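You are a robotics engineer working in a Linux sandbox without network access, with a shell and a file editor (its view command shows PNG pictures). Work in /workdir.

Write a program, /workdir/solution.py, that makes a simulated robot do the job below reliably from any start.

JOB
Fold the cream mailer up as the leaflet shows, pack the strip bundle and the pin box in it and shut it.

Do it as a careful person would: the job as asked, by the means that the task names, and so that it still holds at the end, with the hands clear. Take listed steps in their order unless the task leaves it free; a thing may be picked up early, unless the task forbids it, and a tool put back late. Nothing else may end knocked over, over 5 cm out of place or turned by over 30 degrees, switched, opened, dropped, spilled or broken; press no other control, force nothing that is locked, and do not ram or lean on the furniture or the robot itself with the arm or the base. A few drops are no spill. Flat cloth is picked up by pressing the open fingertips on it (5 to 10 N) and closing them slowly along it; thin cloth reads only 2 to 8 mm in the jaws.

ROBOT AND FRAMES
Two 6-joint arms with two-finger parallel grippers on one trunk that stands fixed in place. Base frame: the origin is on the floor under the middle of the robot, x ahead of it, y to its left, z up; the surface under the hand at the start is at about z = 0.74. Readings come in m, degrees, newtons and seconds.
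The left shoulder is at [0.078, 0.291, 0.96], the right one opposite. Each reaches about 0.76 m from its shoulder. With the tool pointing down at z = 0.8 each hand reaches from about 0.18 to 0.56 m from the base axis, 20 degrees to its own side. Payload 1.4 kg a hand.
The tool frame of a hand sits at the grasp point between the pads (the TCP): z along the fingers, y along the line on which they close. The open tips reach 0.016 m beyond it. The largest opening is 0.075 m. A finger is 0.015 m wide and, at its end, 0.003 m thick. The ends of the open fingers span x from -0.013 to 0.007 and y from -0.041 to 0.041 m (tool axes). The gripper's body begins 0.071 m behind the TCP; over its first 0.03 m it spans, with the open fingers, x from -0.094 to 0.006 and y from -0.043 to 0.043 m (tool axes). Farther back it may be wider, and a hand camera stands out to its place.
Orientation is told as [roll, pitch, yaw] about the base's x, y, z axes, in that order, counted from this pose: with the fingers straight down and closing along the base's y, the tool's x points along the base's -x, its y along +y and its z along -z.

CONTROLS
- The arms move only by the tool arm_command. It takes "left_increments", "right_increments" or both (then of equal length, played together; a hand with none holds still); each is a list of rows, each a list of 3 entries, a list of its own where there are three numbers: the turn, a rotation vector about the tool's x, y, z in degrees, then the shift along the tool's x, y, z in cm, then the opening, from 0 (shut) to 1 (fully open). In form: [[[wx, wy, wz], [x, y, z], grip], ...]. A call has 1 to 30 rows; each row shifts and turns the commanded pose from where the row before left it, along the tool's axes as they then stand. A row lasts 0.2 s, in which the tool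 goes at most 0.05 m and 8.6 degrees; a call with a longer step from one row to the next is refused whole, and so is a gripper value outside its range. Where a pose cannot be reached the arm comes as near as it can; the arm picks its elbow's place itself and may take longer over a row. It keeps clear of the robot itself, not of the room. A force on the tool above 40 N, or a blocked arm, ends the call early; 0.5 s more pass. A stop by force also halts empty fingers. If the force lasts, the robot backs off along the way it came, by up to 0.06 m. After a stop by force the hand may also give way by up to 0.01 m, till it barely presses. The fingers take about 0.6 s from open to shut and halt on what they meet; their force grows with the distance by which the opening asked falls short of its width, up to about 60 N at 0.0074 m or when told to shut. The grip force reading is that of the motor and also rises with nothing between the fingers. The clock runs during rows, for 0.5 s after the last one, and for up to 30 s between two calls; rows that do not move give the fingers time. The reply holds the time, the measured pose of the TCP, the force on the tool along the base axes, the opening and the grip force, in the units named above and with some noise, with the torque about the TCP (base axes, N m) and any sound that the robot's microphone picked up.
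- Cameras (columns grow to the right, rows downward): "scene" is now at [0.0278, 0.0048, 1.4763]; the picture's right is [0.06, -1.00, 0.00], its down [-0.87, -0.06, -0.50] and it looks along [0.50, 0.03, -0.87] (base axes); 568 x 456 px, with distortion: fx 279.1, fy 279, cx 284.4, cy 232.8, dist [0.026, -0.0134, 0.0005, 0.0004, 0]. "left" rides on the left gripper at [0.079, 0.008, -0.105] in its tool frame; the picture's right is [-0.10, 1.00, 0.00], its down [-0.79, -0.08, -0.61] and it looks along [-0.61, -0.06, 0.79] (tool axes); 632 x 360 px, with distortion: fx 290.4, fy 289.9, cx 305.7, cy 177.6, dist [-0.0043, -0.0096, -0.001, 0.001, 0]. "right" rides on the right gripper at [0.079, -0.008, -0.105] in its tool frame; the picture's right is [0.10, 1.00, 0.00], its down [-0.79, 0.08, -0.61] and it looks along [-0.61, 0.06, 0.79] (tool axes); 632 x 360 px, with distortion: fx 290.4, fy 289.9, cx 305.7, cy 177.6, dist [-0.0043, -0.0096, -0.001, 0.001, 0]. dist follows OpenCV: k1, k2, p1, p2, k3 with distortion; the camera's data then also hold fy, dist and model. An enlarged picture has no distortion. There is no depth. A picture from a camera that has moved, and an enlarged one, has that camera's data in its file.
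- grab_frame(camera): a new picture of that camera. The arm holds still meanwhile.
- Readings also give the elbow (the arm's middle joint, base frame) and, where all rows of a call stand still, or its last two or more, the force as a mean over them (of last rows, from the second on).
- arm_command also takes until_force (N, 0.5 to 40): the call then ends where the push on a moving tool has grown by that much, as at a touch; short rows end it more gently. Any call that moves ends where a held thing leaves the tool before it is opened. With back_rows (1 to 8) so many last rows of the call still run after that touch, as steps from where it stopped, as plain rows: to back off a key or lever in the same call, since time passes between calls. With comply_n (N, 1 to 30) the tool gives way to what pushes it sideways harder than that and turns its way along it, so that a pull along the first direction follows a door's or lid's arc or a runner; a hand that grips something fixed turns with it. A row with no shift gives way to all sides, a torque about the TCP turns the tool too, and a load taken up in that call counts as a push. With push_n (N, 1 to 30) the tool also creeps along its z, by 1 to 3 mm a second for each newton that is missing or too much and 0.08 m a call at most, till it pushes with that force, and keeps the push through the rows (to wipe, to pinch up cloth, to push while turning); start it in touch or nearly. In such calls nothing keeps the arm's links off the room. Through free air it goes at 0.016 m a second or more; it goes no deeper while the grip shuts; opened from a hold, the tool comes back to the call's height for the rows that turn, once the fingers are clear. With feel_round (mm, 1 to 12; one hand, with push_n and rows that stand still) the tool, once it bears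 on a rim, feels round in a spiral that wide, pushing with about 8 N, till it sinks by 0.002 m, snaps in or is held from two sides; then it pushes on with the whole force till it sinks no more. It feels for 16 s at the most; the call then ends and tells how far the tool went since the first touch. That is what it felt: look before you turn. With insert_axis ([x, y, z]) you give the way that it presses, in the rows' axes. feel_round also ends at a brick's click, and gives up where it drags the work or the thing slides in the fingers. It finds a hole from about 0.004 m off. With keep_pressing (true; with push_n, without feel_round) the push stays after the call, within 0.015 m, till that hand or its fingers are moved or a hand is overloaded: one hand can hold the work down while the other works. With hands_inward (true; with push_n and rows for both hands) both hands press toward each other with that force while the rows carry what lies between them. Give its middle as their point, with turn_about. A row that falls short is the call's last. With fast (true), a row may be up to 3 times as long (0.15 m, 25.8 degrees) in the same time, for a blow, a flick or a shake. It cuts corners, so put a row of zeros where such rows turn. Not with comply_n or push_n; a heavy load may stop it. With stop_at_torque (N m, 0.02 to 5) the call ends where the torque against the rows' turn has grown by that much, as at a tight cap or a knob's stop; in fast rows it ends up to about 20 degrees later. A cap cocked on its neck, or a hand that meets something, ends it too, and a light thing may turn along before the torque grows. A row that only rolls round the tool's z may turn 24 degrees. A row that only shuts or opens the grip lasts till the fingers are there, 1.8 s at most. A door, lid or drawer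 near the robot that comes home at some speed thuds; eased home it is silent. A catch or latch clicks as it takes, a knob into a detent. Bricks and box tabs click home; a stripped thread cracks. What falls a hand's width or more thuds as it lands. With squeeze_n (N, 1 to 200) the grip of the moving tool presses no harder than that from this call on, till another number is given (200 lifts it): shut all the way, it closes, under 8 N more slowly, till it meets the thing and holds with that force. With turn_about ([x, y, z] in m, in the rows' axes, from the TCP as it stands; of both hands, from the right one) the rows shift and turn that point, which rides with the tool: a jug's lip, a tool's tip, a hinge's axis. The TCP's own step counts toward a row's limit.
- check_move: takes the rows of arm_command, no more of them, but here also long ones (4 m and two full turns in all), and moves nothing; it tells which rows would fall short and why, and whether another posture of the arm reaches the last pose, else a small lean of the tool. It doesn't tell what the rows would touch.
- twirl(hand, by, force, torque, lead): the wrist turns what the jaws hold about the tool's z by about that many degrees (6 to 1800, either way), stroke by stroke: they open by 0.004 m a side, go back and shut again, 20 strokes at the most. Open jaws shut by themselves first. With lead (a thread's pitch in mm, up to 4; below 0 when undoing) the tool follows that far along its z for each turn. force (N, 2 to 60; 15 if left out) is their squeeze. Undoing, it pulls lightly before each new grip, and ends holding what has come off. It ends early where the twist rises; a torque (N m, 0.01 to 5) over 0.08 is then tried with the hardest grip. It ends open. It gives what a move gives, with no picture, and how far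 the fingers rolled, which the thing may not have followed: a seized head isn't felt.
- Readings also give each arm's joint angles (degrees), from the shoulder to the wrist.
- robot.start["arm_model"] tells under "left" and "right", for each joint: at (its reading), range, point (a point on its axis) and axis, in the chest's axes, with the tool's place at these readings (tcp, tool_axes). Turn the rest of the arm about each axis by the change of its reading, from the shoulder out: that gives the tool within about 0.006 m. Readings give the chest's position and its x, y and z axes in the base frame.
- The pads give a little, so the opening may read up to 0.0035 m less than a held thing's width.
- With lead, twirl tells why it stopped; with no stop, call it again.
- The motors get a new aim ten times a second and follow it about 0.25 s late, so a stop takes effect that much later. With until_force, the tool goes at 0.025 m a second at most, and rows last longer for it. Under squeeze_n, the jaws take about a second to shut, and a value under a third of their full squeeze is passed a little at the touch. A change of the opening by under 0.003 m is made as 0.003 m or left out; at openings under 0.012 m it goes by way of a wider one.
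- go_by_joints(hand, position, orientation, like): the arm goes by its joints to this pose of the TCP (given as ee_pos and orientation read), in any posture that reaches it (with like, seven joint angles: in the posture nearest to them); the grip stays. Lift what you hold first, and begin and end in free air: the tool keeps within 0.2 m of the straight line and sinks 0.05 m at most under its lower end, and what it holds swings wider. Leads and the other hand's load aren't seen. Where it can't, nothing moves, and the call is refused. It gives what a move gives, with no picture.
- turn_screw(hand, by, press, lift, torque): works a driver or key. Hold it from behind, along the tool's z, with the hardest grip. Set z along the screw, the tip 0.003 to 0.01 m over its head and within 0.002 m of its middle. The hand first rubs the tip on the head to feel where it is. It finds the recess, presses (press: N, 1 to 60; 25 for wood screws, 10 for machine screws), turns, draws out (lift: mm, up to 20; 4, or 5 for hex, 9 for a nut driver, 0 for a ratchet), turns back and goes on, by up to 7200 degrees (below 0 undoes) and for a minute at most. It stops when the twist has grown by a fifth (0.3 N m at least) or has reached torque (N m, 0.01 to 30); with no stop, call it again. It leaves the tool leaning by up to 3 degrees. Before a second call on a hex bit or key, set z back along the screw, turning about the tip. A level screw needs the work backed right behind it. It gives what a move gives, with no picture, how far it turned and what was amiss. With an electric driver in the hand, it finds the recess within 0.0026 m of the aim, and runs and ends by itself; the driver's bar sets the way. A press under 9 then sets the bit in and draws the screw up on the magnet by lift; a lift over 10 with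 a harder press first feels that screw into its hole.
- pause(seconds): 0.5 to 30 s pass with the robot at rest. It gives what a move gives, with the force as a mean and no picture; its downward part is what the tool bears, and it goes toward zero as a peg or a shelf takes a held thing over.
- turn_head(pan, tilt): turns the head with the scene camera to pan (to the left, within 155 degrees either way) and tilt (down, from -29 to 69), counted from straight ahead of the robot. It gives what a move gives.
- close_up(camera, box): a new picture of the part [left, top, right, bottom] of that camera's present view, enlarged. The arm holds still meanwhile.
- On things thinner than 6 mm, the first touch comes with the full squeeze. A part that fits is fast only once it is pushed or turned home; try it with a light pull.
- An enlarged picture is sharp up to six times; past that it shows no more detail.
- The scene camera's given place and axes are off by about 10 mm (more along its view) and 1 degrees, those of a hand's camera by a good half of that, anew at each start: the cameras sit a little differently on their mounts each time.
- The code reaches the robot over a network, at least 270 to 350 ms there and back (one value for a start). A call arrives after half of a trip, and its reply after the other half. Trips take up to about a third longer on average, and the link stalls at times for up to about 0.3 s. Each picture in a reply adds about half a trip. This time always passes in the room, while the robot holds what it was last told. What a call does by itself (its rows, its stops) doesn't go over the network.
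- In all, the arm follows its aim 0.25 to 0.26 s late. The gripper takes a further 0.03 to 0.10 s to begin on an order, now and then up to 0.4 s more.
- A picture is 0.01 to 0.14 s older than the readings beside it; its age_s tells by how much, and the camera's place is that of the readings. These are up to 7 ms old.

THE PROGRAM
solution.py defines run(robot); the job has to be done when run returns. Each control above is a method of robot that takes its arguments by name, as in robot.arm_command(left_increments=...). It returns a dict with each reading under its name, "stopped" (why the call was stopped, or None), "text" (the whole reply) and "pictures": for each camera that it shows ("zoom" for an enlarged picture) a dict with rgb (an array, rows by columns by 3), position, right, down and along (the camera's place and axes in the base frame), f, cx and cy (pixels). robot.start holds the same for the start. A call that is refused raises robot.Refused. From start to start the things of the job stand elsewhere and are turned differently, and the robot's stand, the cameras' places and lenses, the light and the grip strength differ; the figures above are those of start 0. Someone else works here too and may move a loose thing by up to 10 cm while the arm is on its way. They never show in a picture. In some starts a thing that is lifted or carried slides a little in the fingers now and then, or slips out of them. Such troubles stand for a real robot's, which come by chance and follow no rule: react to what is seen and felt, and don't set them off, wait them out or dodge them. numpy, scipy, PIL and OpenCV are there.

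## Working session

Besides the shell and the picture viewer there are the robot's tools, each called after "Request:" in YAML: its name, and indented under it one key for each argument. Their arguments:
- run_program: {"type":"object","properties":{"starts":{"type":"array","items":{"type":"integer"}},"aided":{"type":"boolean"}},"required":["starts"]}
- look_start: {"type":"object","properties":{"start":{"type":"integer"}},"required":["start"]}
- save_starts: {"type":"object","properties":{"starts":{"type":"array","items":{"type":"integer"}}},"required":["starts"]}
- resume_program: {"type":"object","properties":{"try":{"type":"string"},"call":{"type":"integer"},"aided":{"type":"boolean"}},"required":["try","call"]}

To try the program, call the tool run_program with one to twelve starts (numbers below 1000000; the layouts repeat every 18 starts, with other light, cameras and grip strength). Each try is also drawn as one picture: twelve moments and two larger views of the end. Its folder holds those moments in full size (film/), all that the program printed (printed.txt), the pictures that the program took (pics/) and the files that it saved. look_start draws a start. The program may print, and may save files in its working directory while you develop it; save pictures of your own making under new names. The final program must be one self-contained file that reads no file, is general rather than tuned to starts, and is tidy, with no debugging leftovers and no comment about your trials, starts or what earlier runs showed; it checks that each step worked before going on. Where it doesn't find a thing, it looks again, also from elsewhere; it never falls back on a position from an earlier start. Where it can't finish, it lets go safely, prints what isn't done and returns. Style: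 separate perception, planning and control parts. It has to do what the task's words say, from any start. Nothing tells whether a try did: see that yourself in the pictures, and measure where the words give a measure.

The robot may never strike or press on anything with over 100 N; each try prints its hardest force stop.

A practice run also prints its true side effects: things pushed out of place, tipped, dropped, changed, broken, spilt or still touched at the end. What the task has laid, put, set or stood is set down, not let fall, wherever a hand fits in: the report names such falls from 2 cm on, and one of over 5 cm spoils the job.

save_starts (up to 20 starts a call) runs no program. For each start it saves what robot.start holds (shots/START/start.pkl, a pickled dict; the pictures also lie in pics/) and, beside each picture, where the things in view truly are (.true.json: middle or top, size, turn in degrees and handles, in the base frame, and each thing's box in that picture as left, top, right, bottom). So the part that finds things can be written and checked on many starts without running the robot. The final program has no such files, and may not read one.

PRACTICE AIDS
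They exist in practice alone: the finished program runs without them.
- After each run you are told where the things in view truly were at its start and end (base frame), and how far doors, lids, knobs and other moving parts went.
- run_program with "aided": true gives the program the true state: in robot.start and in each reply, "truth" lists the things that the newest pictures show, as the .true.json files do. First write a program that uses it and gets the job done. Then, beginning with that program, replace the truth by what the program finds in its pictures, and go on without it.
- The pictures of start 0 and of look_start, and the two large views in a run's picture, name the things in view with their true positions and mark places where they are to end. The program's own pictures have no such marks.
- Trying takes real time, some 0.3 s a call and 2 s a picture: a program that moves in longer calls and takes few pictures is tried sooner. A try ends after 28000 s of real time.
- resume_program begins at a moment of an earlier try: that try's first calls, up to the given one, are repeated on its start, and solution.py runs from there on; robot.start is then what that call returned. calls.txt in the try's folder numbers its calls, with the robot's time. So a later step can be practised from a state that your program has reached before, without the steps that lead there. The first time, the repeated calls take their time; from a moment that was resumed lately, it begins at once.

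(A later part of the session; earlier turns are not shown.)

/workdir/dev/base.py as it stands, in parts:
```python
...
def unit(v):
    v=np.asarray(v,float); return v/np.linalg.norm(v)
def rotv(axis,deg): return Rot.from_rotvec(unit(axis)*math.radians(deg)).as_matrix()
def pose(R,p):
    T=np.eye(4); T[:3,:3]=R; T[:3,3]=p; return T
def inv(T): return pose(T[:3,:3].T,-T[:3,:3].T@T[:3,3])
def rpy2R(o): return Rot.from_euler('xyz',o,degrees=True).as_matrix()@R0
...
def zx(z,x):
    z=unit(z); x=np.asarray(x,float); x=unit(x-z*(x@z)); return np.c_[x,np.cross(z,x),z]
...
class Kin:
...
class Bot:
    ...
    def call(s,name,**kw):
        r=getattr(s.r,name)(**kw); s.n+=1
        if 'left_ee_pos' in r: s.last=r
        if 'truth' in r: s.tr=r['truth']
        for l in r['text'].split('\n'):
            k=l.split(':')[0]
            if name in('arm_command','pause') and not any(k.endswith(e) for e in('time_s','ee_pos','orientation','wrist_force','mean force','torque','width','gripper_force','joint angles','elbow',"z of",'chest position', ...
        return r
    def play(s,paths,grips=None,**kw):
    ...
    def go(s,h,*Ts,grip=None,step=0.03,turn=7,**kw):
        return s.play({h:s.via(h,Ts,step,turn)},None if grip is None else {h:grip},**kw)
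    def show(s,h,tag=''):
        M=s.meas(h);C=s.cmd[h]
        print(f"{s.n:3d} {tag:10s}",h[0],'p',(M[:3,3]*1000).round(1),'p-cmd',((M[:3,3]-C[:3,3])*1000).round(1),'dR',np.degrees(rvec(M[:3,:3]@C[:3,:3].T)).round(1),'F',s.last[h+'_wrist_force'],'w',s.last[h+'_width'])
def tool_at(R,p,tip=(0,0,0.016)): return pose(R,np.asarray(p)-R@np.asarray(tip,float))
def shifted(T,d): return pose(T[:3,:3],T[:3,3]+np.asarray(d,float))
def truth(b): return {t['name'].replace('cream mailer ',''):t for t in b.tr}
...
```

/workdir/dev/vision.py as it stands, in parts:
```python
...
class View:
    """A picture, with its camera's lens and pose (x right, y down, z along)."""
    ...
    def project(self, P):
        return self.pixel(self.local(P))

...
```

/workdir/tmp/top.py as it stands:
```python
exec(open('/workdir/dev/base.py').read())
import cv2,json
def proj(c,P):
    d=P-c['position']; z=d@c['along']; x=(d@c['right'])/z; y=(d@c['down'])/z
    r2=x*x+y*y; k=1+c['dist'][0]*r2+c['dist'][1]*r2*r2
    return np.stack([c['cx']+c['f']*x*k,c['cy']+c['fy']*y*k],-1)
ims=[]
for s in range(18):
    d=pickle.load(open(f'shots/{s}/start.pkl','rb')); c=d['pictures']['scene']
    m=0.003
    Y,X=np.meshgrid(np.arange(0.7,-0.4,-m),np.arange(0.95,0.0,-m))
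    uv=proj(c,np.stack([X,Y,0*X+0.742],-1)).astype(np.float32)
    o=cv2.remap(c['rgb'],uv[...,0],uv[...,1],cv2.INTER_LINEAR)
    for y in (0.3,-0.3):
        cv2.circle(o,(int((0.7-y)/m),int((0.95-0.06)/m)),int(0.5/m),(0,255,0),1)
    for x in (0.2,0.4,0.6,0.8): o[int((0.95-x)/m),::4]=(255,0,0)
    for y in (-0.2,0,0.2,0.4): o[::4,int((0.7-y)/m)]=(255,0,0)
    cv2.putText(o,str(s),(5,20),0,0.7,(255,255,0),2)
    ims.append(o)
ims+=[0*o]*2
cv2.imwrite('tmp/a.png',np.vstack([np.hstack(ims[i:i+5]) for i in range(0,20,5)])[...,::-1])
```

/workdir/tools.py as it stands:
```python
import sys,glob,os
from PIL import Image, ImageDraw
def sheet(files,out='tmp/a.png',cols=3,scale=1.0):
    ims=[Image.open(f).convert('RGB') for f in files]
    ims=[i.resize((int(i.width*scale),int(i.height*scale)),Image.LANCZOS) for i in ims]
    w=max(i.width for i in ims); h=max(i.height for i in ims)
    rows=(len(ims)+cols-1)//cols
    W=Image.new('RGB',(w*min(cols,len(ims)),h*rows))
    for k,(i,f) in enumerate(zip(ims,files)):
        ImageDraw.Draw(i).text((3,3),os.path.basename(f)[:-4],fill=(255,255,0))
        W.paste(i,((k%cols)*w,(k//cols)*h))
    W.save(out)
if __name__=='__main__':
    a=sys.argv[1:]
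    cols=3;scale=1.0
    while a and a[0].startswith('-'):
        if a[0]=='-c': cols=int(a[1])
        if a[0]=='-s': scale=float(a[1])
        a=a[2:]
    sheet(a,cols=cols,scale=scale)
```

```bash
cd /workdir && ls runs/003_start7/pics runs/004_start7/pics runs/005_start7/pics; python3 tmp/top.py; ls -la tmp
```

```text
runs/003_start7/pics:
000_left.json
000_left.png
000_right.json
000_right.png
000_scene.json
000_scene.png
001_zoom.json
001_zoom.png
002_zoom.json
002_zoom.png
003_zoom.json
003_zoom.png
004_zoom.json
004_zoom.png
005_zoom.json
005_zoom.png
006_zoom.json
006_zoom.png

runs/004_start7/pics:
000_left.json
000_left.png
000_right.json
000_right.png
000_scene.json
000_scene.png
027_left.json
027_left.png
028_zoom.json
028_zoom.png
031_zoom.json
031_zoom.png
033_zoom.json
033_zoom.png

runs/005_start7/pics:
000_left.json
000_left.png
000_right.json
000_right.png
000_scene.json
000_scene.png
004_zoom.json
004_zoom.png
006_zoom.json
006_zoom.png
009_zoom.json
009_zoom.png
011_zoom.json
011_zoom.png
014_zoom.json
014_zoom.png
016_zoom.json
016_zoom.png
018_zoom.json
018_zoom.png
021_zoom.json
021_zoom.png
total 9296
drwxr-xr-x 2 agent agent    4096 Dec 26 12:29 .
drwxr-xr-x 8 agent agent    4096 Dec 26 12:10 ..
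-rw-r--r-- 1 agent agent 3118824 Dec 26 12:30 a.png
-rw-r--r-- 1 agent agent    2708 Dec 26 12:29 cal.py
-rw-r--r-- 1 agent agent    1574 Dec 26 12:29 cal2.py
-rw-r--r-- 1 agent agent   80066 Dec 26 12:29 calres.pkl
-rw-r--r-- 1 agent agent    2586 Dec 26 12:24 fitflat.py
-rw-r--r-- 1 agent agent    1116 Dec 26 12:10 g.py
-rw-r--r-- 1 agent agent     611 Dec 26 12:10 r.py
-rw-r--r-- 1 agent agent 2039067 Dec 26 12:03 sheet0.png
-rw-r--r-- 1 agent agent 2004796 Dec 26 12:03 sheet1.png
-rw-r--r-- 1 agent agent 2236079 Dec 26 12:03 sheet2.png
-rw-r--r-- 1 agent agent     992 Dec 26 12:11 top.py
```

View /workdir/tmp/a.png

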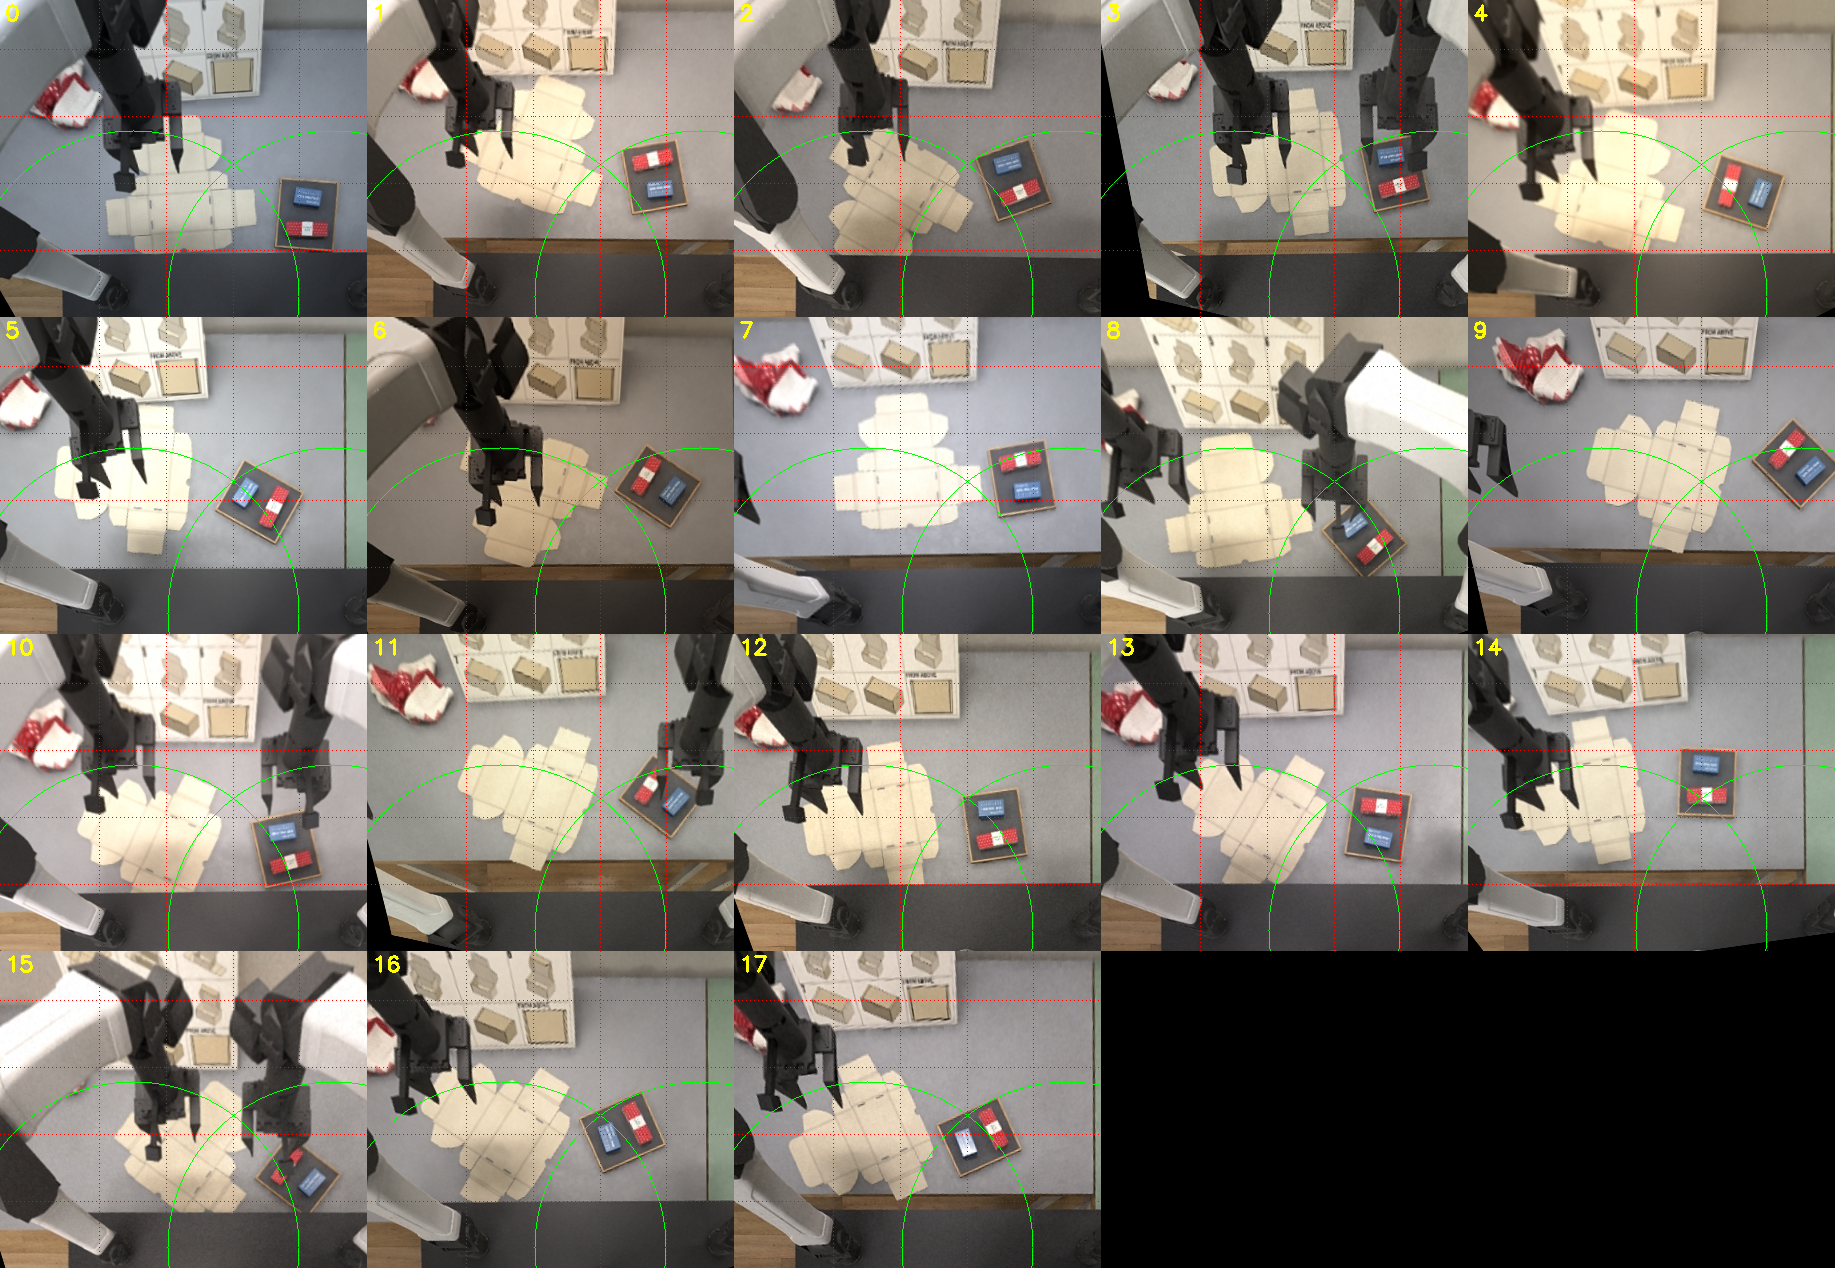

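```bash
cd /workdir && python3 -c "
from tools import sheet
sheet(['runs/003_start7/pics/00%d_zoom.png'%i for i in (1,2,3,4)],'tmp/b.png',cols=2)"
```

```text
(no output)
```

View /workdir/tmp/b.png

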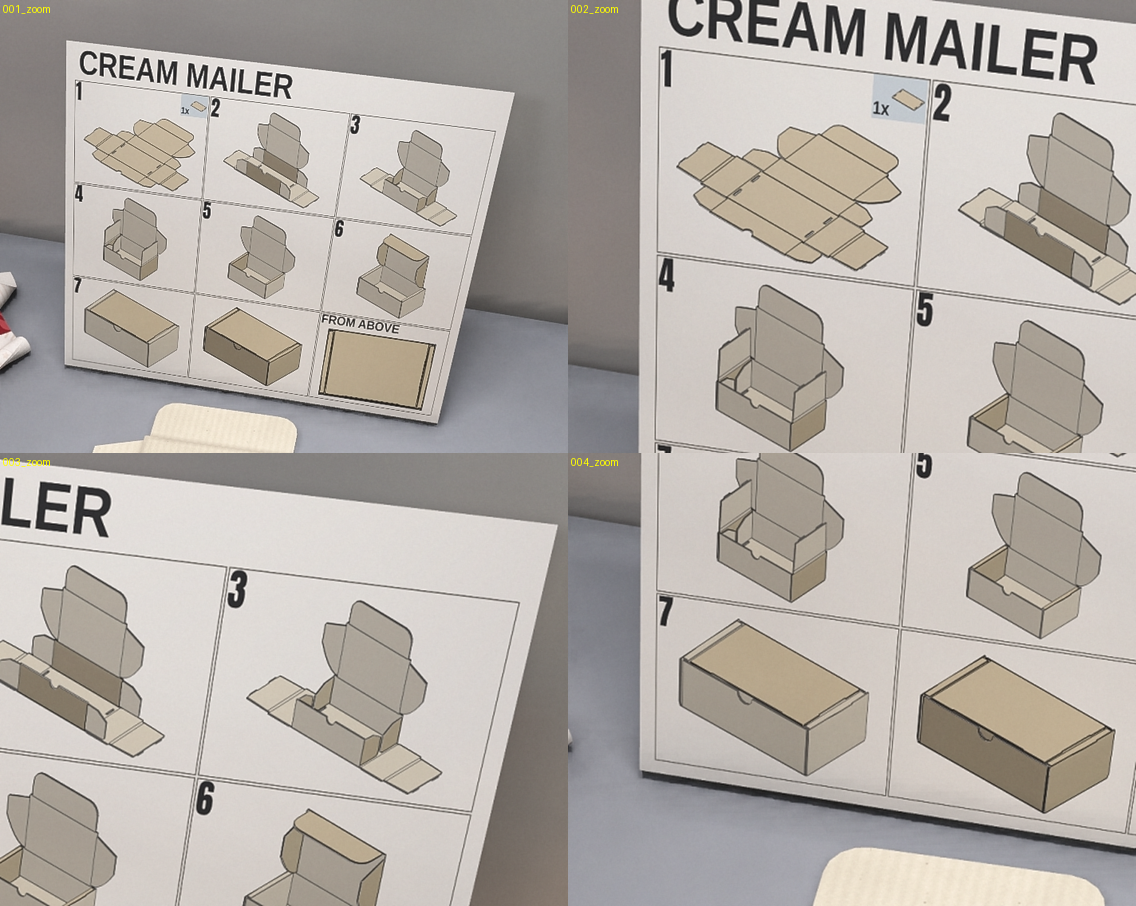

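```bash
cd /workdir && ls runs/011_start12/pics | head -12; python3 tools.py -c 2 -s 1.4 shots/12/pics/000_left.png shots/7/pics/000_left.png shots/3/pics/000_right.png shots/6/pics/000_right.png 2>&1 || ls shots/12 shots/12/pics; cat runs/011_start12/calls.txt | head -5
```

```text
000_left.json
000_left.png
000_right.json
000_right.png
000_scene.json
000_scene.png
002_zoom.json
002_zoom.png
005_left.json
005_left.png
007_left.json
007_left.png
1 2.9 s arm_command
2 3.2 s close_up
3 6.8 s arm_command
4 7.2 s grab_frame
5 10.8 s arm_command
```

View /workdir/tmp/a.png

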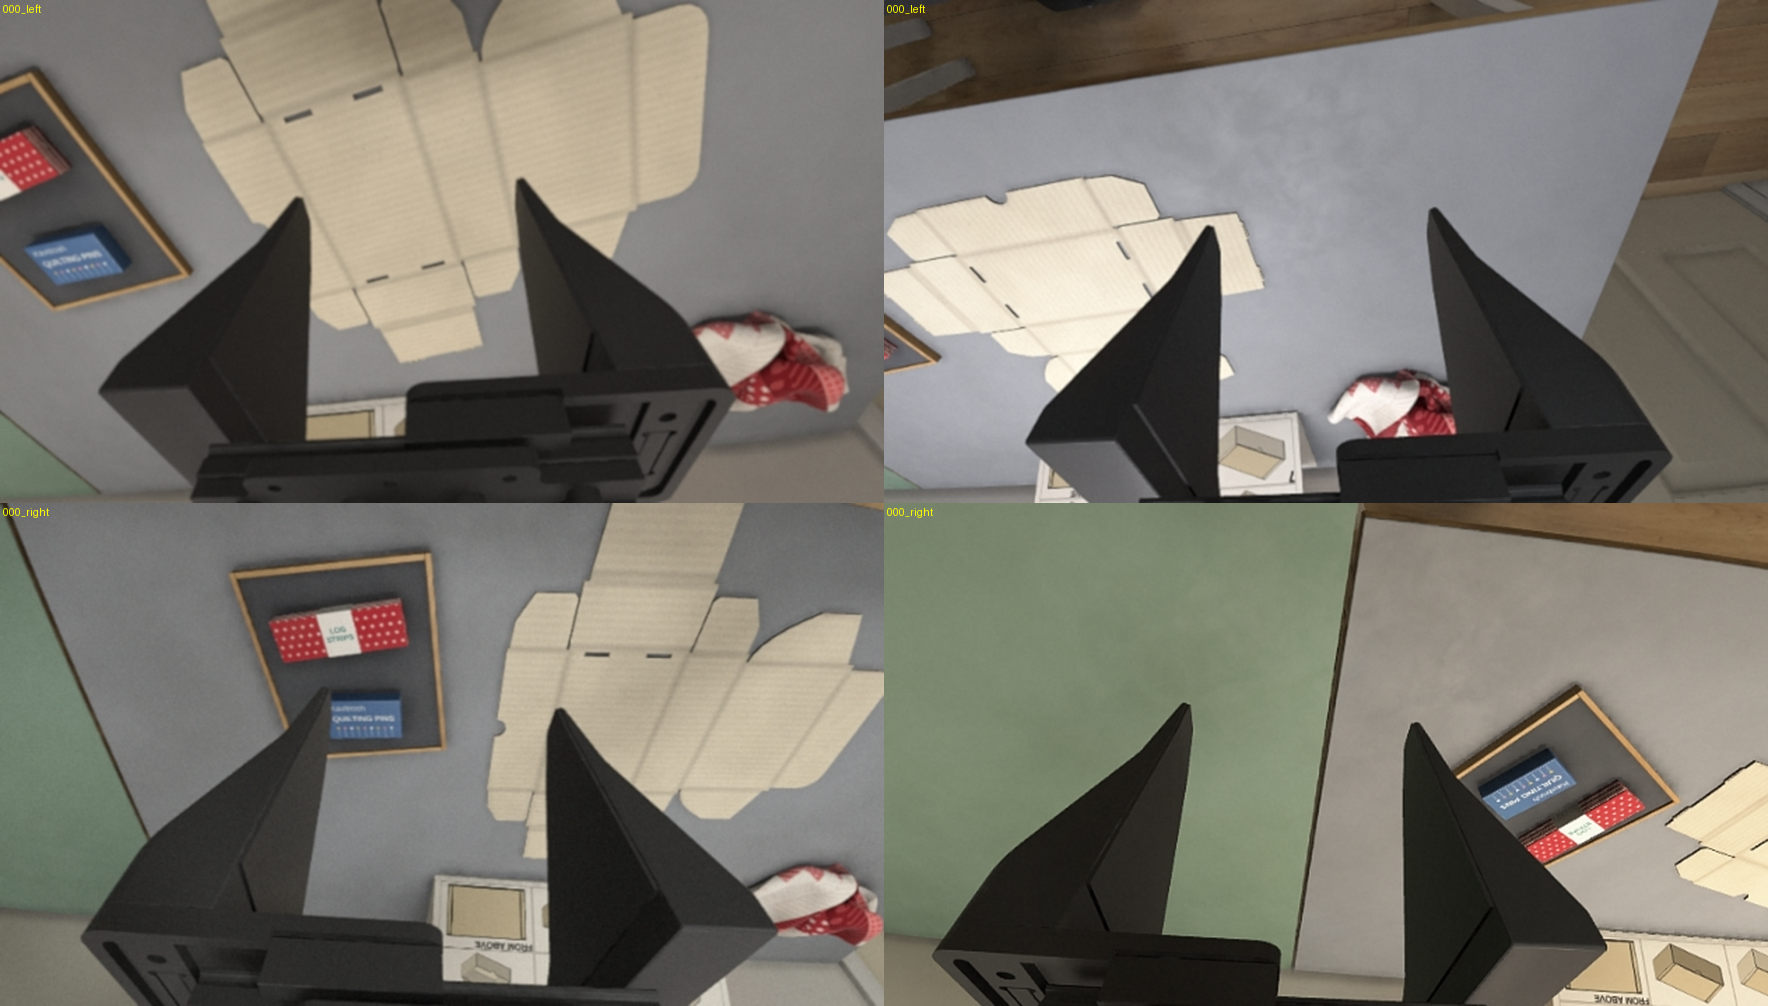

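```bash
cd /workdir && cat > tmp/fing.py <<'EOF'
for f in ('base','model','vision'): exec(open(f'/workdir/dev/{f}.py').read())
import matplotlib; 
EOF
python3 -c "import matplotlib" ; cat > tmp/fing.py <<'EOF'
for f in ('base','model','vision'): exec(open(f'/workdir/dev/{f}.py').read())
views=[]
for s in range(18):
    d=pickle.load(open(f'shots/{s}/start.pkl','rb'))
    for h in('left','right'):
        v=View(d['pictures'][h]); M=pose(rpy2R(d[h+'_orientation']),d[h+'_ee_pos']); v.T=inv(M)@v.told; v.told=v.T.copy(); v.w=d[h+'_width']; views.append(v)
print(views[0].T,views[1].T,views[2].T,[v.w for v in views])
# rectify onto pad plane and front plane
def rect(v,plane,sgn):
    if plane=='pad':
        X,Z=np.meshgrid(np.arange(20,-80,-.25),np.arange(30,-70,-.25)); P=np.stack([X,0*X+sgn*37.5,Z],-1)
    else:
        Y,Z=np.meshgrid(np.arange(20,80,.25),np.arange(30,-70,-.25)); P=np.stack([0*Y+6,sgn*Y,Z],-1)
    uv=v.project(P/1000).astype(np.float32); o=cv2.remap(v.rgb,uv[...,0],uv[...,1],cv2.INTER_CUBIC)
    o=(255*(o/255.)**0.6).astype(np.uint8); o[::40,::4]=(255,0,0); o[::4,::40]=(255,0,0)
    return o
if __name__=='__main__':
    cv2.imwrite('tmp/a.png',np.vstack([np.hstack([rect(views[i],p,s) for s in(1,-1) for p in('pad','front')]) for i in (24,14,13)])[...,::-1])
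EOF
python3 tmp/fing.py
```

```text
[[-0.0985 -0.786  -0.6104  0.0796]
 [ 0.9951 -0.0788 -0.0591  0.0084]
 [-0.0017 -0.6132  0.7899 -0.1039]
 [ 0.      0.      0.      1.    ]] [[ 0.0979 -0.7863 -0.6101  0.0794]
 [ 0.9952  0.0769  0.0606 -0.0087]
 [-0.0007 -0.6131  0.79   -0.1051]
 [ 0.      0.      0.      1.    ]] [[-0.0978 -0.7864 -0.61    0.0798]
 [ 0.9952 -0.0769 -0.0603  0.0089]
 [ 0.0005 -0.613   0.7901 -0.1041]
 [ 0.      0.      0.      1.    ]] [0.075, 0.075, 0.075, 0.075, 0.075, 0.075, 0.075, 0.075, 0.075, 0.075, 0.075, 0.075, 0.075, 0.075, 0.075, 0.075, 0.075, 0.075, 0.075, 0.075, 0.0751, 0.0751, 0.075, 0.075, 0.0749, 0.0749, 0.0749, 0.0749, 0.075, 0.075, 0.075, 0.075, 0.075, 0.075, 0.075, 0.075]Traceback (most recent call last):
  File "<string>", line 1, in <module>
    import matplotlib
ModuleNotFoundError: No module named 'matplotlib'
```

View /workdir/tmp/a.png

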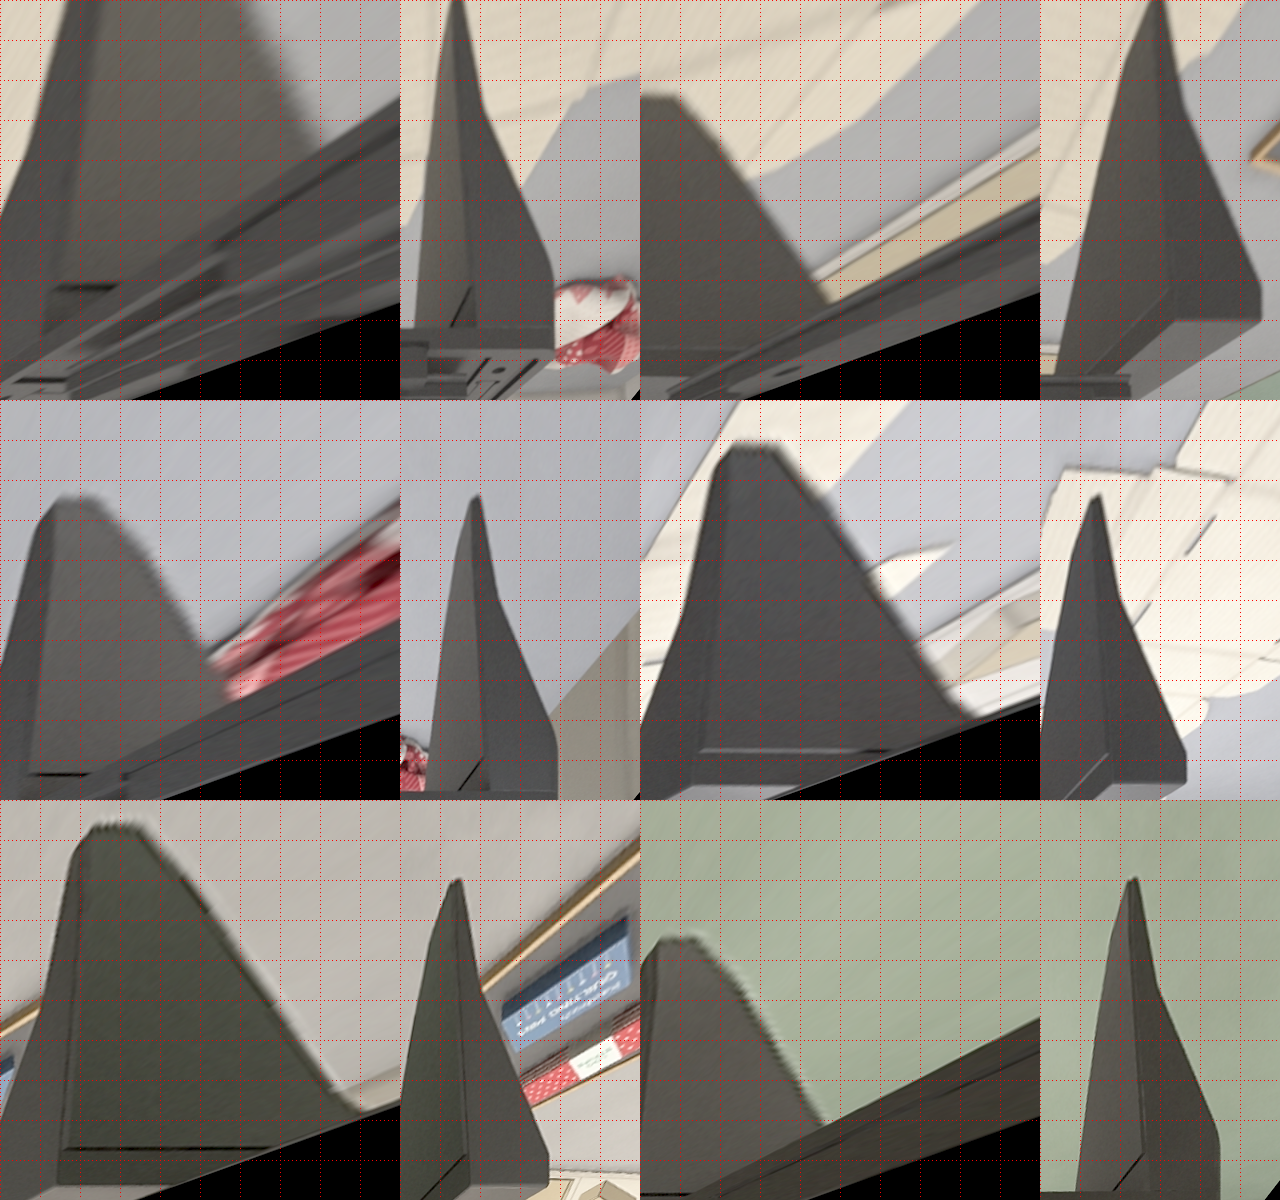

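```bash
cd /workdir && cat > dev/e5.py <<'EOF'
def run(robot):
    b=Bot(robot); rng=np.random.default_rng(2)
    m=truth(b)['cream mailer']; c=np.array(m['centre'])
    h='left'; log=[]; pics=[]
    K=Kin(robot.start['arm_model'][h],np.array(robot.start['chest position']))
    rad=unit(np.r_[(c-[0.06,0.3,0])[:2],0]); tan=np.cross([0,0,1],rad)
    def rec(tag): log.append((tag,b.cmd[h].copy(),{k:v for k,v in b.last.items() if k.startswith(h)}))
    Rn=zx([0,0,-1],-rad)
    b.go(h,tool_at(Rn,c-rad*0.03+[0,0,0.05]))
    for g in (1,0.7,0.4,0.15,0):
        b.play({h:[b.cmd[h]]*4},{h:g}); r=b.call('grab_frame',camera=h); pics.append((b.last,r['pictures'][h]))
        if g in (1,0):
            r=b.call('close_up',camera=h,box=[170,90,450,250]); pics.append((b.last,r['pictures']['zoom']))
    for k in range(14):
        R=rotv(rad,rng.uniform(-35,35))@rotv(tan,-rng.uniform(0,30))@zx([0,0,-1],rotv([0,0,1],rng.uniform(-80,80))@-rad)
        b.go(h,tool_at(R,c+[rng.uniform(-.1,.05),rng.uniform(-.1,.1),rng.uniform(0.06,0.15)])); rec('free')
        b.play({h:[b.cmd[h]]*3}); rec('still')
    b.go(h,tool_at(Rn,c+[0,0,0.05]))
    for d in ([0,0,1],rad,tan):
        for s in [1]*6+[-1]*12+[1]*6:
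            b.play({h:[shifted(b.cmd[h],np.array(d)*s*0.002)]}); rec('step')
    b.go(h,tool_at(Rn,c+[0,0,0.03]))
    for i in range(30):
        r=b.play({h:[shifted(b.cmd[h],[0,0,-0.003])]}); rec('press'); b.show(h)
        if r['stopped'] or b.last['left_wrist_force'][2]>22: break
    for d in (rad,tan):
        for s in [1]*3+[-1]*6+[1]*3:
            b.play({h:[shifted(b.cmd[h],np.array(d)*s*0.005)]}); rec('shear')
    b.go(h,shifted(b.cmd[h],[0,0,0.1]))
    pickle.dump((robot.start,log,pics),open('log.pkl','wb'))
EOF
cat dev/base.py dev/e5.py > solution.py
```

```text
(no output)
```

Request:
run_program:
  starts: [12,7]
  aided: true

```text
start 12: the program ran to its end; ended at 196 s after 165 calls; force stops 0; side effects: none; picture: runs/012_start12/film.png
truly, at the start (base frame, m): cream mailer middle [0.396, 0.21, 0.741], turned 9.0 degrees; strip bundle middle [0.318, -0.092, 0.756], turned 101.0 degrees; cream mailer inside top [0.396, 0.214, 0.743], turned 9.0 degrees; pin box middle [0.406, -0.074, 0.756], turned 94.0 degrees; cream mailer left back ear middle [0.27, 0.276, 0.741], turned to 0.0 degrees (shut 90.0, open 0.0); cream mailer left outer wall middle [0.275, 0.191, 0.741], turned to -0.0 degrees (shut 90.0, open 0.0); cream mailer back wall middle [0.383, 0.295, 0.741], turned to -0.0 degrees (shut 90.0, open 0.0); cream mailer left wall top middle [0.242, 0.186, 0.741], turned to 0.0 degrees (shut 90.0, open 0.0); cream mailer left lid wing middle [0.267, 0.363, 0.741], turned to 0.0 degrees (shut 90.0, open 0.0); cream mailer left inner wall middle [0.21, 0.181, 0.741], turned to 0.0 degrees (shut 90.0, open 0.0); cream mailer lid middle [0.37, 0.378, 0.741], turned to -0.0 degrees (shut 90.0, open 0.0); cream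 mailer left front ear middle [0.296, 0.108, 0.741], turned to -0.0 degrees (shut 90.0, open 0.0); cream mailer front wall middle [0.41, 0.125, 0.741], turned to 0.0 degrees (shut 90.0, open 0.0); cream mailer right back ear middle [0.496, 0.311, 0.741], turned to 0.0 degrees (shut 90.0, open 0.0); cream mailer tuck flap middle [0.357, 0.458, 0.741], turned to -0.0 degrees (shut 90.0, open 0.0); cream mailer right lid wing middle [0.472, 0.395, 0.741], turned to 0.0 degrees (shut 90.0, open 0.0)
truly, at the end (base frame, m): cream mailer middle [0.396, 0.21, 0.742], turned 9.0 degrees; strip bundle middle [0.318, -0.092, 0.756], turned 101.0 degrees; cream mailer inside top [0.396, 0.214, 0.743], turned 9.0 degrees; pin box middle [0.406, -0.074, 0.756], turned 94.0 degrees; cream mailer back wall middle [0.383, 0.295, 0.742], turned to 0.0 degrees (shut 90.0, open 0.0); cream mailer front wall middle [0.41, 0.125, 0.742], turned to 0.0 degrees (shut 90.0, open 0.0); cream mailer left outer wall middle [0.275, 0.191, 0.742], turned to 0.0 degrees (shut 90.0, open 0.0); cream mailer right outer wall middle [0.518, 0.229, 0.742], turned to 0.0 degrees (shut 90.0, open 0.0); cream mailer left back ear middle [0.27, 0.276, 0.742], turned to 0.0 degrees (shut 90.0, open 0.0); cream mailer right back ear middle [0.496, 0.311, 0.742], turned to 0.0 degrees (shut 90.0, open 0.0); cream mailer left front ear middle [0.296, 0.108, 0.742], turned to 0.0 degrees (shut 90.0, open 0.0); cream mailer right front ear middle [0.523, 0.144, 0.742], turned to 0.0 degrees (shut 90.0, open 0.0); cream mailer left wall top middle [0.242, 0.186, 0.742], turned to -0.0 degrees (shut 90.0, open 0.0); cream mailer right wall top middle [0.55, 0.234, 0.742], turned to -0.0 degrees (shut 90.0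, open 0.0); cream mailer lid middle [0.37, 0.378, 0.742], turned to -0.0 degrees (shut 90.0, open 0.0); cream mailer left inner wall middle [0.21, 0.181, 0.742], turned to -0.0 degrees (shut 90.0, open 0.0)
truly, parts that move: cream mailer left back ear turns from 90 (shut) to 0 (open) degrees: 0 at the start, 0 to 0 on the way, 0 at the end; cream mailer left outer wall turns from 90 (shut) to 0 (open) degrees: -0 at the start, -0 to -0 on the way, 0 at the end; cream mailer back wall turns from 90 (shut) to 0 (open) degrees: -0 at the start, -0 to -0 on the way, 0 at the end; cream mailer left wall top turns from 90 (shut) to 0 (open) degrees: 0 at the start, 0 to 0 on the way, -0 at the end; cream mailer left lid wing turns from 90 (shut) to 0 (open) degrees: 0 at the start, 0 to 0 on the way, 0 at the end; cream mailer left inner wall turns from 90 (shut) to 0 (open) degrees: 0 at the start, 0 to 0 on the way, -0 at the end; cream mailer lid turns from 90 (shut) to 0 (open) degrees: -0 at the start, -0 to -0 on the way, -0 at the end; cream mailer left front ear turns from 90 (shut) to 0 (open) degrees: -0 at the start, -0 to -0 on the way, 0 at the end
2, -0.4, 1.2] w 0.0
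118            l p [398.3 208.6 784.7] p-cmd [ 2.3 -1.4  6.7] dR [ 0.2 -0.7  0.3] F [0.0, 1.0, 0.7] w 0.0
119            l p [398.4 208.7 781.5] p-cmd [ 2.4 -1.3  6.5] dR [ 0.2 -0.7  0.3] F [1.4, -1.2, 1.5] w 0.0
120            l p [399.  208.4 778.7] p-cmd [ 3.  -1.6  6.7] dR [ 0.2 -0.8  0.3] F [-0.5, -0.7, 1.0] w 0.0
121            l p [399.1 208.6 776.3] p-cmd [ 3.1 -1.4  7.3] dR [ 0.2 -0.8  0.3] F [0.5, -0.4, 1.1] w 0.0
122            l p [399.  208.5 773. ] p-cmd [ 3.  -1.5  7. ] dR [ 0.2 -0.7  0.3] F [-0.8, -1.1, 2.1] w 0.0
123            l p [399.4 208.1 769.8] p-cmd [ 3.4 -1.9  6.8] dR [ 0.2 -0.8  0.3] F [0.3, -1.3, 0.8] w 0.0
124            l p [398.8 208.3 766.6] p-cmd [ 2.8 -1.7  6.6] dR [ 0.2 -0.8  0.3] F [-0.8, -0.5, 2.5] w 0.0
125            l p [398.1 208.5 763.5] p-cmd [ 2.1 -1.5  6.5] dR [ 0.3 -0.6  0.3] F [-0.4, -0.7, 0.6] w 0.0
126            l p [398.9 208.4 760.5] p-cmd [ 2.9 -1.6  6.5] dR [ 0.2 -0.7  0.3] F [-0.1, -0.4, 1.7] w 0.0
127            l p [398.1 208.5 757.9] p-cmd [ 2.1 -1.5  6.9] dR [ 0.3 -0.5  0.3] F [-0.6, -0.2, 2.4] w 0.0
128            l p [398.3 208.4 757.4] p-cmd [ 2.3 -1.6  9.4] dR [ 0.3 -0.5  0.3] F [-1.6, 0.1, 4.9] w 0.0
129            l p [398.6 208.7 757.1] p-cmd [ 2.6 -1.3 12.1] dR [ 0.3 -0.5  0.3] F [-0.5, -1.0, 5.8] w 0.0
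130            l p [398.6 208.7 756.8] p-cmd [ 2.6 -1.3 14.8] dR [ 0.3 -0.5  0.3] F [-1.0, -0.7, 6.1] w 0.0
131            l p [398.3 208.4 756.5] p-cmd [ 2.3 -1.6 17.5] dR [ 0.3 -0.5  0.3] F [-2.2, -0.8, 7.6] w 0.0
132            l p [398.3 208.4 756.1] p-cmd [ 2.3 -1.6 20.1] dR [ 0.3 -0.5  0.3] F [-2.9, -0.1, 10.2] w 0.0
133            l p [398.3 208.5 755.7] p-cmd [ 2.3 -1.5 22.7] dR [ 0.3 -0.5  0.3] F [-2.9, -0.1, 12.0] w 0.0
134            l p [398.3 208.5 755.4] p-cmd [ 2.3 -1.5 25.4] dR [ 0.3 -0.5  0.3] F [-3.6, 0.6, 13.1] w 0.0
135            l p [398.4 208.5 755.1] p-cmd [ 2.4 -1.5 28.1] dR [ 0.3 -0.5  0.3] F [-4.0, 0.6, 14.9] w 0.0
136            l p [398.4 208.5 754.7] p-cmd [ 2.4 -1.5 30.7] dR [ 0.3 -0.5  0.3] F [-4.4, 0.2, 16.4] w 0.0
137            l p [398.3 208.7 754.3] p-cmd [ 2.3 -1.3 33.3] dR [ 0.3 -0.5  0.3] F [-5.7, 0.4, 17.6] w 0.0
138            l p [398.3 208.7 754. ] p-cmd [ 2.3 -1.3 36. ] dR [ 0.3 -0.4  0.3] F [-4.9, 0.3, 19.3] w 0.0
139            l p [398.4 208.5 753.8] p-cmd [ 2.4 -1.5 38.8] dR [ 0.4 -0.2  0.3] F [-4.8, 0.8, 20.3] w 0.0
140            l p [398.4 208.5 753.5] p-cmd [ 2.4 -1.5 41.5] dR [ 0.4 -0.1  0.3] F [-4.6, 0.7, 22.2] w 0.0

start 7: the program ran to its end; ended at 208 s after 167 calls; force stops 0; side effects: none; picture: runs/012_start7/film.png
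truly, at the start (base frame, m): cream mailer middle [0.429, 0.177, 0.741], turned -87.0 degrees; strip bundle middle [0.494, -0.152, 0.756], turned -78.0 degrees; cream mailer inside top [0.433, 0.177, 0.743], turned -87.0 degrees; pin box middle [0.405, -0.17, 0.756], turned -85.0 degrees; cream mailer left inner wall middle [0.419, 0.365, 0.741], turned to 0.0 degrees (shut 90.0, open 0.0); cream mailer left front ear middle [0.338, 0.287, 0.741], turned to -0.0 degrees (shut 90.0, open 0.0); cream mailer left wall top middle [0.42, 0.332, 0.741], turned to 0.0 degrees (shut 90.0, open 0.0); cream mailer left outer wall middle [0.422, 0.3, 0.741], turned to -0.0 degrees (shut 90.0, open 0.0); cream mailer left back ear middle [0.507, 0.296, 0.741], turned to 0.0 degrees (shut 90.0, open 0.0); cream mailer front wall middle [0.343, 0.172, 0.741], turned to 0.0 degrees (shut 90.0, open 0.0); black order tray middle [0.449, -0.159, 0.745], turned -81.0 degrees
truly, at the end (base frame, m): cream mailer middle [0.429, 0.177, 0.742], turned -87.0 degrees; strip bundle middle [0.494, -0.152, 0.756], turned -78.0 degrees; cream mailer inside top [0.433, 0.177, 0.743], turned -87.0 degrees; pin box middle [0.405, -0.17, 0.756], turned -85.0 degrees; cream mailer front wall middle [0.344, 0.172, 0.742], turned to 0.0 degrees (shut 90.0, open 0.0); cream mailer back wall middle [0.515, 0.182, 0.742], turned to 0.0 degrees (shut 90.0, open 0.0); cream mailer left outer wall middle [0.422, 0.3, 0.742], turned to 0.0 degrees (shut 90.0, open 0.0); cream mailer right outer wall middle [0.436, 0.054, 0.742], turned to 0.0 degrees (shut 90.0, open 0.0); cream mailer left front ear middle [0.338, 0.287, 0.742], turned to 0.0 degrees (shut 90.0, open 0.0); cream mailer left back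 ear middle [0.507, 0.296, 0.742], turned to 0.0 degrees (shut 90.0, open 0.0); cream mailer right front ear middle [0.351, 0.057, 0.742], turned to 0.0 degrees (shut 90.0, open 0.0); cream mailer right back ear middle [0.52, 0.067, 0.742], turned to 0.0 degrees (shut 90.0, open 0.0); cream mailer left wall top middle [0.42, 0.332, 0.742], turned to -0.0 degrees (shut 90.0, open 0.0); cream mailer right wall top middle [0.438, 0.021, 0.742], turned to -0.0 degrees (shut 90.0, open 0.0); cream mailer lid middle [0.599, 0.186, 0.742], turned to -0.0 degrees (shut 90.0, open 0.0); cream mailer left inner wall middle [0.419, 0.365, 0.742], turned to -0.0 degrees (shut 90.0, open 0.0)
truly, parts that move: cream mailer left inner wall turns from 90 (shut) to 0 (open) degrees: 0 at the start, 0 to 0 on the way, -0 at the end; cream mailer left front ear turns from 90 (shut) to 0 (open) degrees: -0 at the start, -0 to -0 on the way, 0 at the end; cream mailer left wall top turns from 90 (shut) to 0 (open) degrees: 0 at the start, 0 to 0 on the way, -0 at the end; cream mailer left outer wall turns from 90 (shut) to 0 (open) degrees: -0 at the start, -0 to -0 on the way, 0 at the end; cream mailer left back ear turns from 90 (shut) to 0 (open) degrees: 0 at the start, 0 to 0 on the way, 0 at the end; cream mailer front wall turns from 90 (shut) to 0 (open) degrees: 0 at the start, 0 to 0 on the way, 0 at the end; cream mailer back wall turns from 90 (shut) to 0 (open) degrees: -0 at the start, -0 to -0 on the way, 0 at the end; cream mailer right front ear turns from 90 (shut) to 0 (open) degrees: -0 at the start, -0 to -0 on the way, 0 at the end
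 F [-0.3, -0.4, 2.1] w 0.0
120            l p [431.2 176.7 778.9] p-cmd [ 2.2 -0.3  6.9] dR [ 0.1 -0.6  0.2] F [-4.1, 1.3, 2.1] w 0.0
121            l p [431.3 176.6 776.6] p-cmd [ 2.3 -0.4  7.6] dR [ 0.1 -0.6  0.2] F [-0.4, 0.2, 1.6] w 0.0
122            l p [431.5 175.8 773.7] p-cmd [ 2.5 -1.2  7.7] dR [ 0.1 -0.8  0.2] F [-2.8, 0.8, 2.4] w 0.0
123            l p [432.1 176.2 770.6] p-cmd [ 3.1 -0.8  7.6] dR [ 0.1 -0.8  0.2] F [0.1, -0.8, 0.7] w 0.0
124            l p [432.1 176.2 768.5] p-cmd [ 3.1 -0.8  8.5] dR [ 0.1 -0.8  0.2] F [-0.3, -1.1, 1.1] w 0.0
125            l p [432.5 176.1 764.9] p-cmd [ 3.5 -0.9  7.9] dR [ 0.1 -0.8  0.2] F [-2.2, 1.1, 2.1] w 0.0
126            l p [432.8 176.  761.7] p-cmd [ 3.8 -1.   7.7] dR [ 0.1 -0.8  0.2] F [0.0, 0.0, 1.5] w 0.0
127            l p [432.6 175.8 758.8] p-cmd [ 3.6 -1.2  7.8] dR [ 0.1 -0.8  0.2] F [-0.9, -0.6, 2.1] w 0.0
128            l p [432.6 175.7 758.4] p-cmd [ 3.6 -1.3 10.4] dR [ 0.1 -0.8  0.2] F [1.3, -0.2, 3.1] w 0.0
129            l p [432.6 175.6 757.7] p-cmd [ 3.6 -1.4 12.7] dR [ 0.1 -0.8  0.2] F [0.2, 0.2, 5.3] w 0.0
130            l p [432.7 175.7 757.6] p-cmd [ 3.7 -1.3 15.6] dR [ 0.1 -0.8  0.2] F [-0.8, 0.2, 6.6] w 0.0
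131            l p [432.7 175.7 757.5] p-cmd [ 3.7 -1.3 18.5] dR [ 0.1 -0.8  0.2] F [-1.0, 0.7, 8.0] w 0.0
132            l p [432.6 175.7 757.2] p-cmd [ 3.6 -1.3 21.2] dR [ 0.1 -0.8  0.2] F [-1.4, 0.7, 10.2] w 0.0
133            l p [432.7 175.7 757.2] p-cmd [ 3.7 -1.3 24.2] dR [ 0.1 -0.8  0.2] F [-2.5, 0.9, 10.0] w 0.0
134            l p [432.6 176.  757.2] p-cmd [ 3.6 -1.  27.2] dR [ 0.1 -0.8  0.2] F [-2.5, 0.6, 12.0] w 0.0
135            l p [432.7 176.1 757.2] p-cmd [ 3.7 -0.9 30.2] dR [ 0.1 -0.8  0.3] F [-0.4, 0.1, 12.4] w 0.0
136            l p [432.6 176.1 756.7] p-cmd [ 3.6 -0.9 32.7] dR [ 0.1 -0.8  0.2] F [-2.9, 0.4, 14.9] w 0.0
137            l p [432.4 176.  756.6] p-cmd [ 3.4 -1.  35.6] dR [ 0.1 -0.7  0.2] F [-5.4, 2.5, 16.0] w 0.0
138            l p [432.4 176.2 756.6] p-cmd [ 3.4 -0.8 38.6] dR [ 0.1 -0.7  0.3] F [-4.4, -0.3, 16.0] w 0.0
139            l p [432.4 176.2 756.3] p-cmd [ 3.4 -0.8 41.3] dR [ 0.1 -0.7  0.3] F [-4.3, 0.5, 18.2] w 0.0
140            l p [432.4 176.2 756.1] p-cmd [ 3.4 -0.8 44.1] dR [ 0.1 -0.7  0.3] F [-6.0, 0.5, 20.4] w 0.0
141            l p [432.5 176.2 756.1] p-cmd [ 3.5 -0.8 47.1] dR [ 0.2 -0.4  0.3] F [-6.0, 1.1, 20.9] w 0.0
142            l p [432.6 176.1 755.9] p-cmd [ 3.6 -0.9 49.9] dR [ 0.2 -0.4  0.3] F [-5.3, 0.5, 22.2] w 0.0
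```

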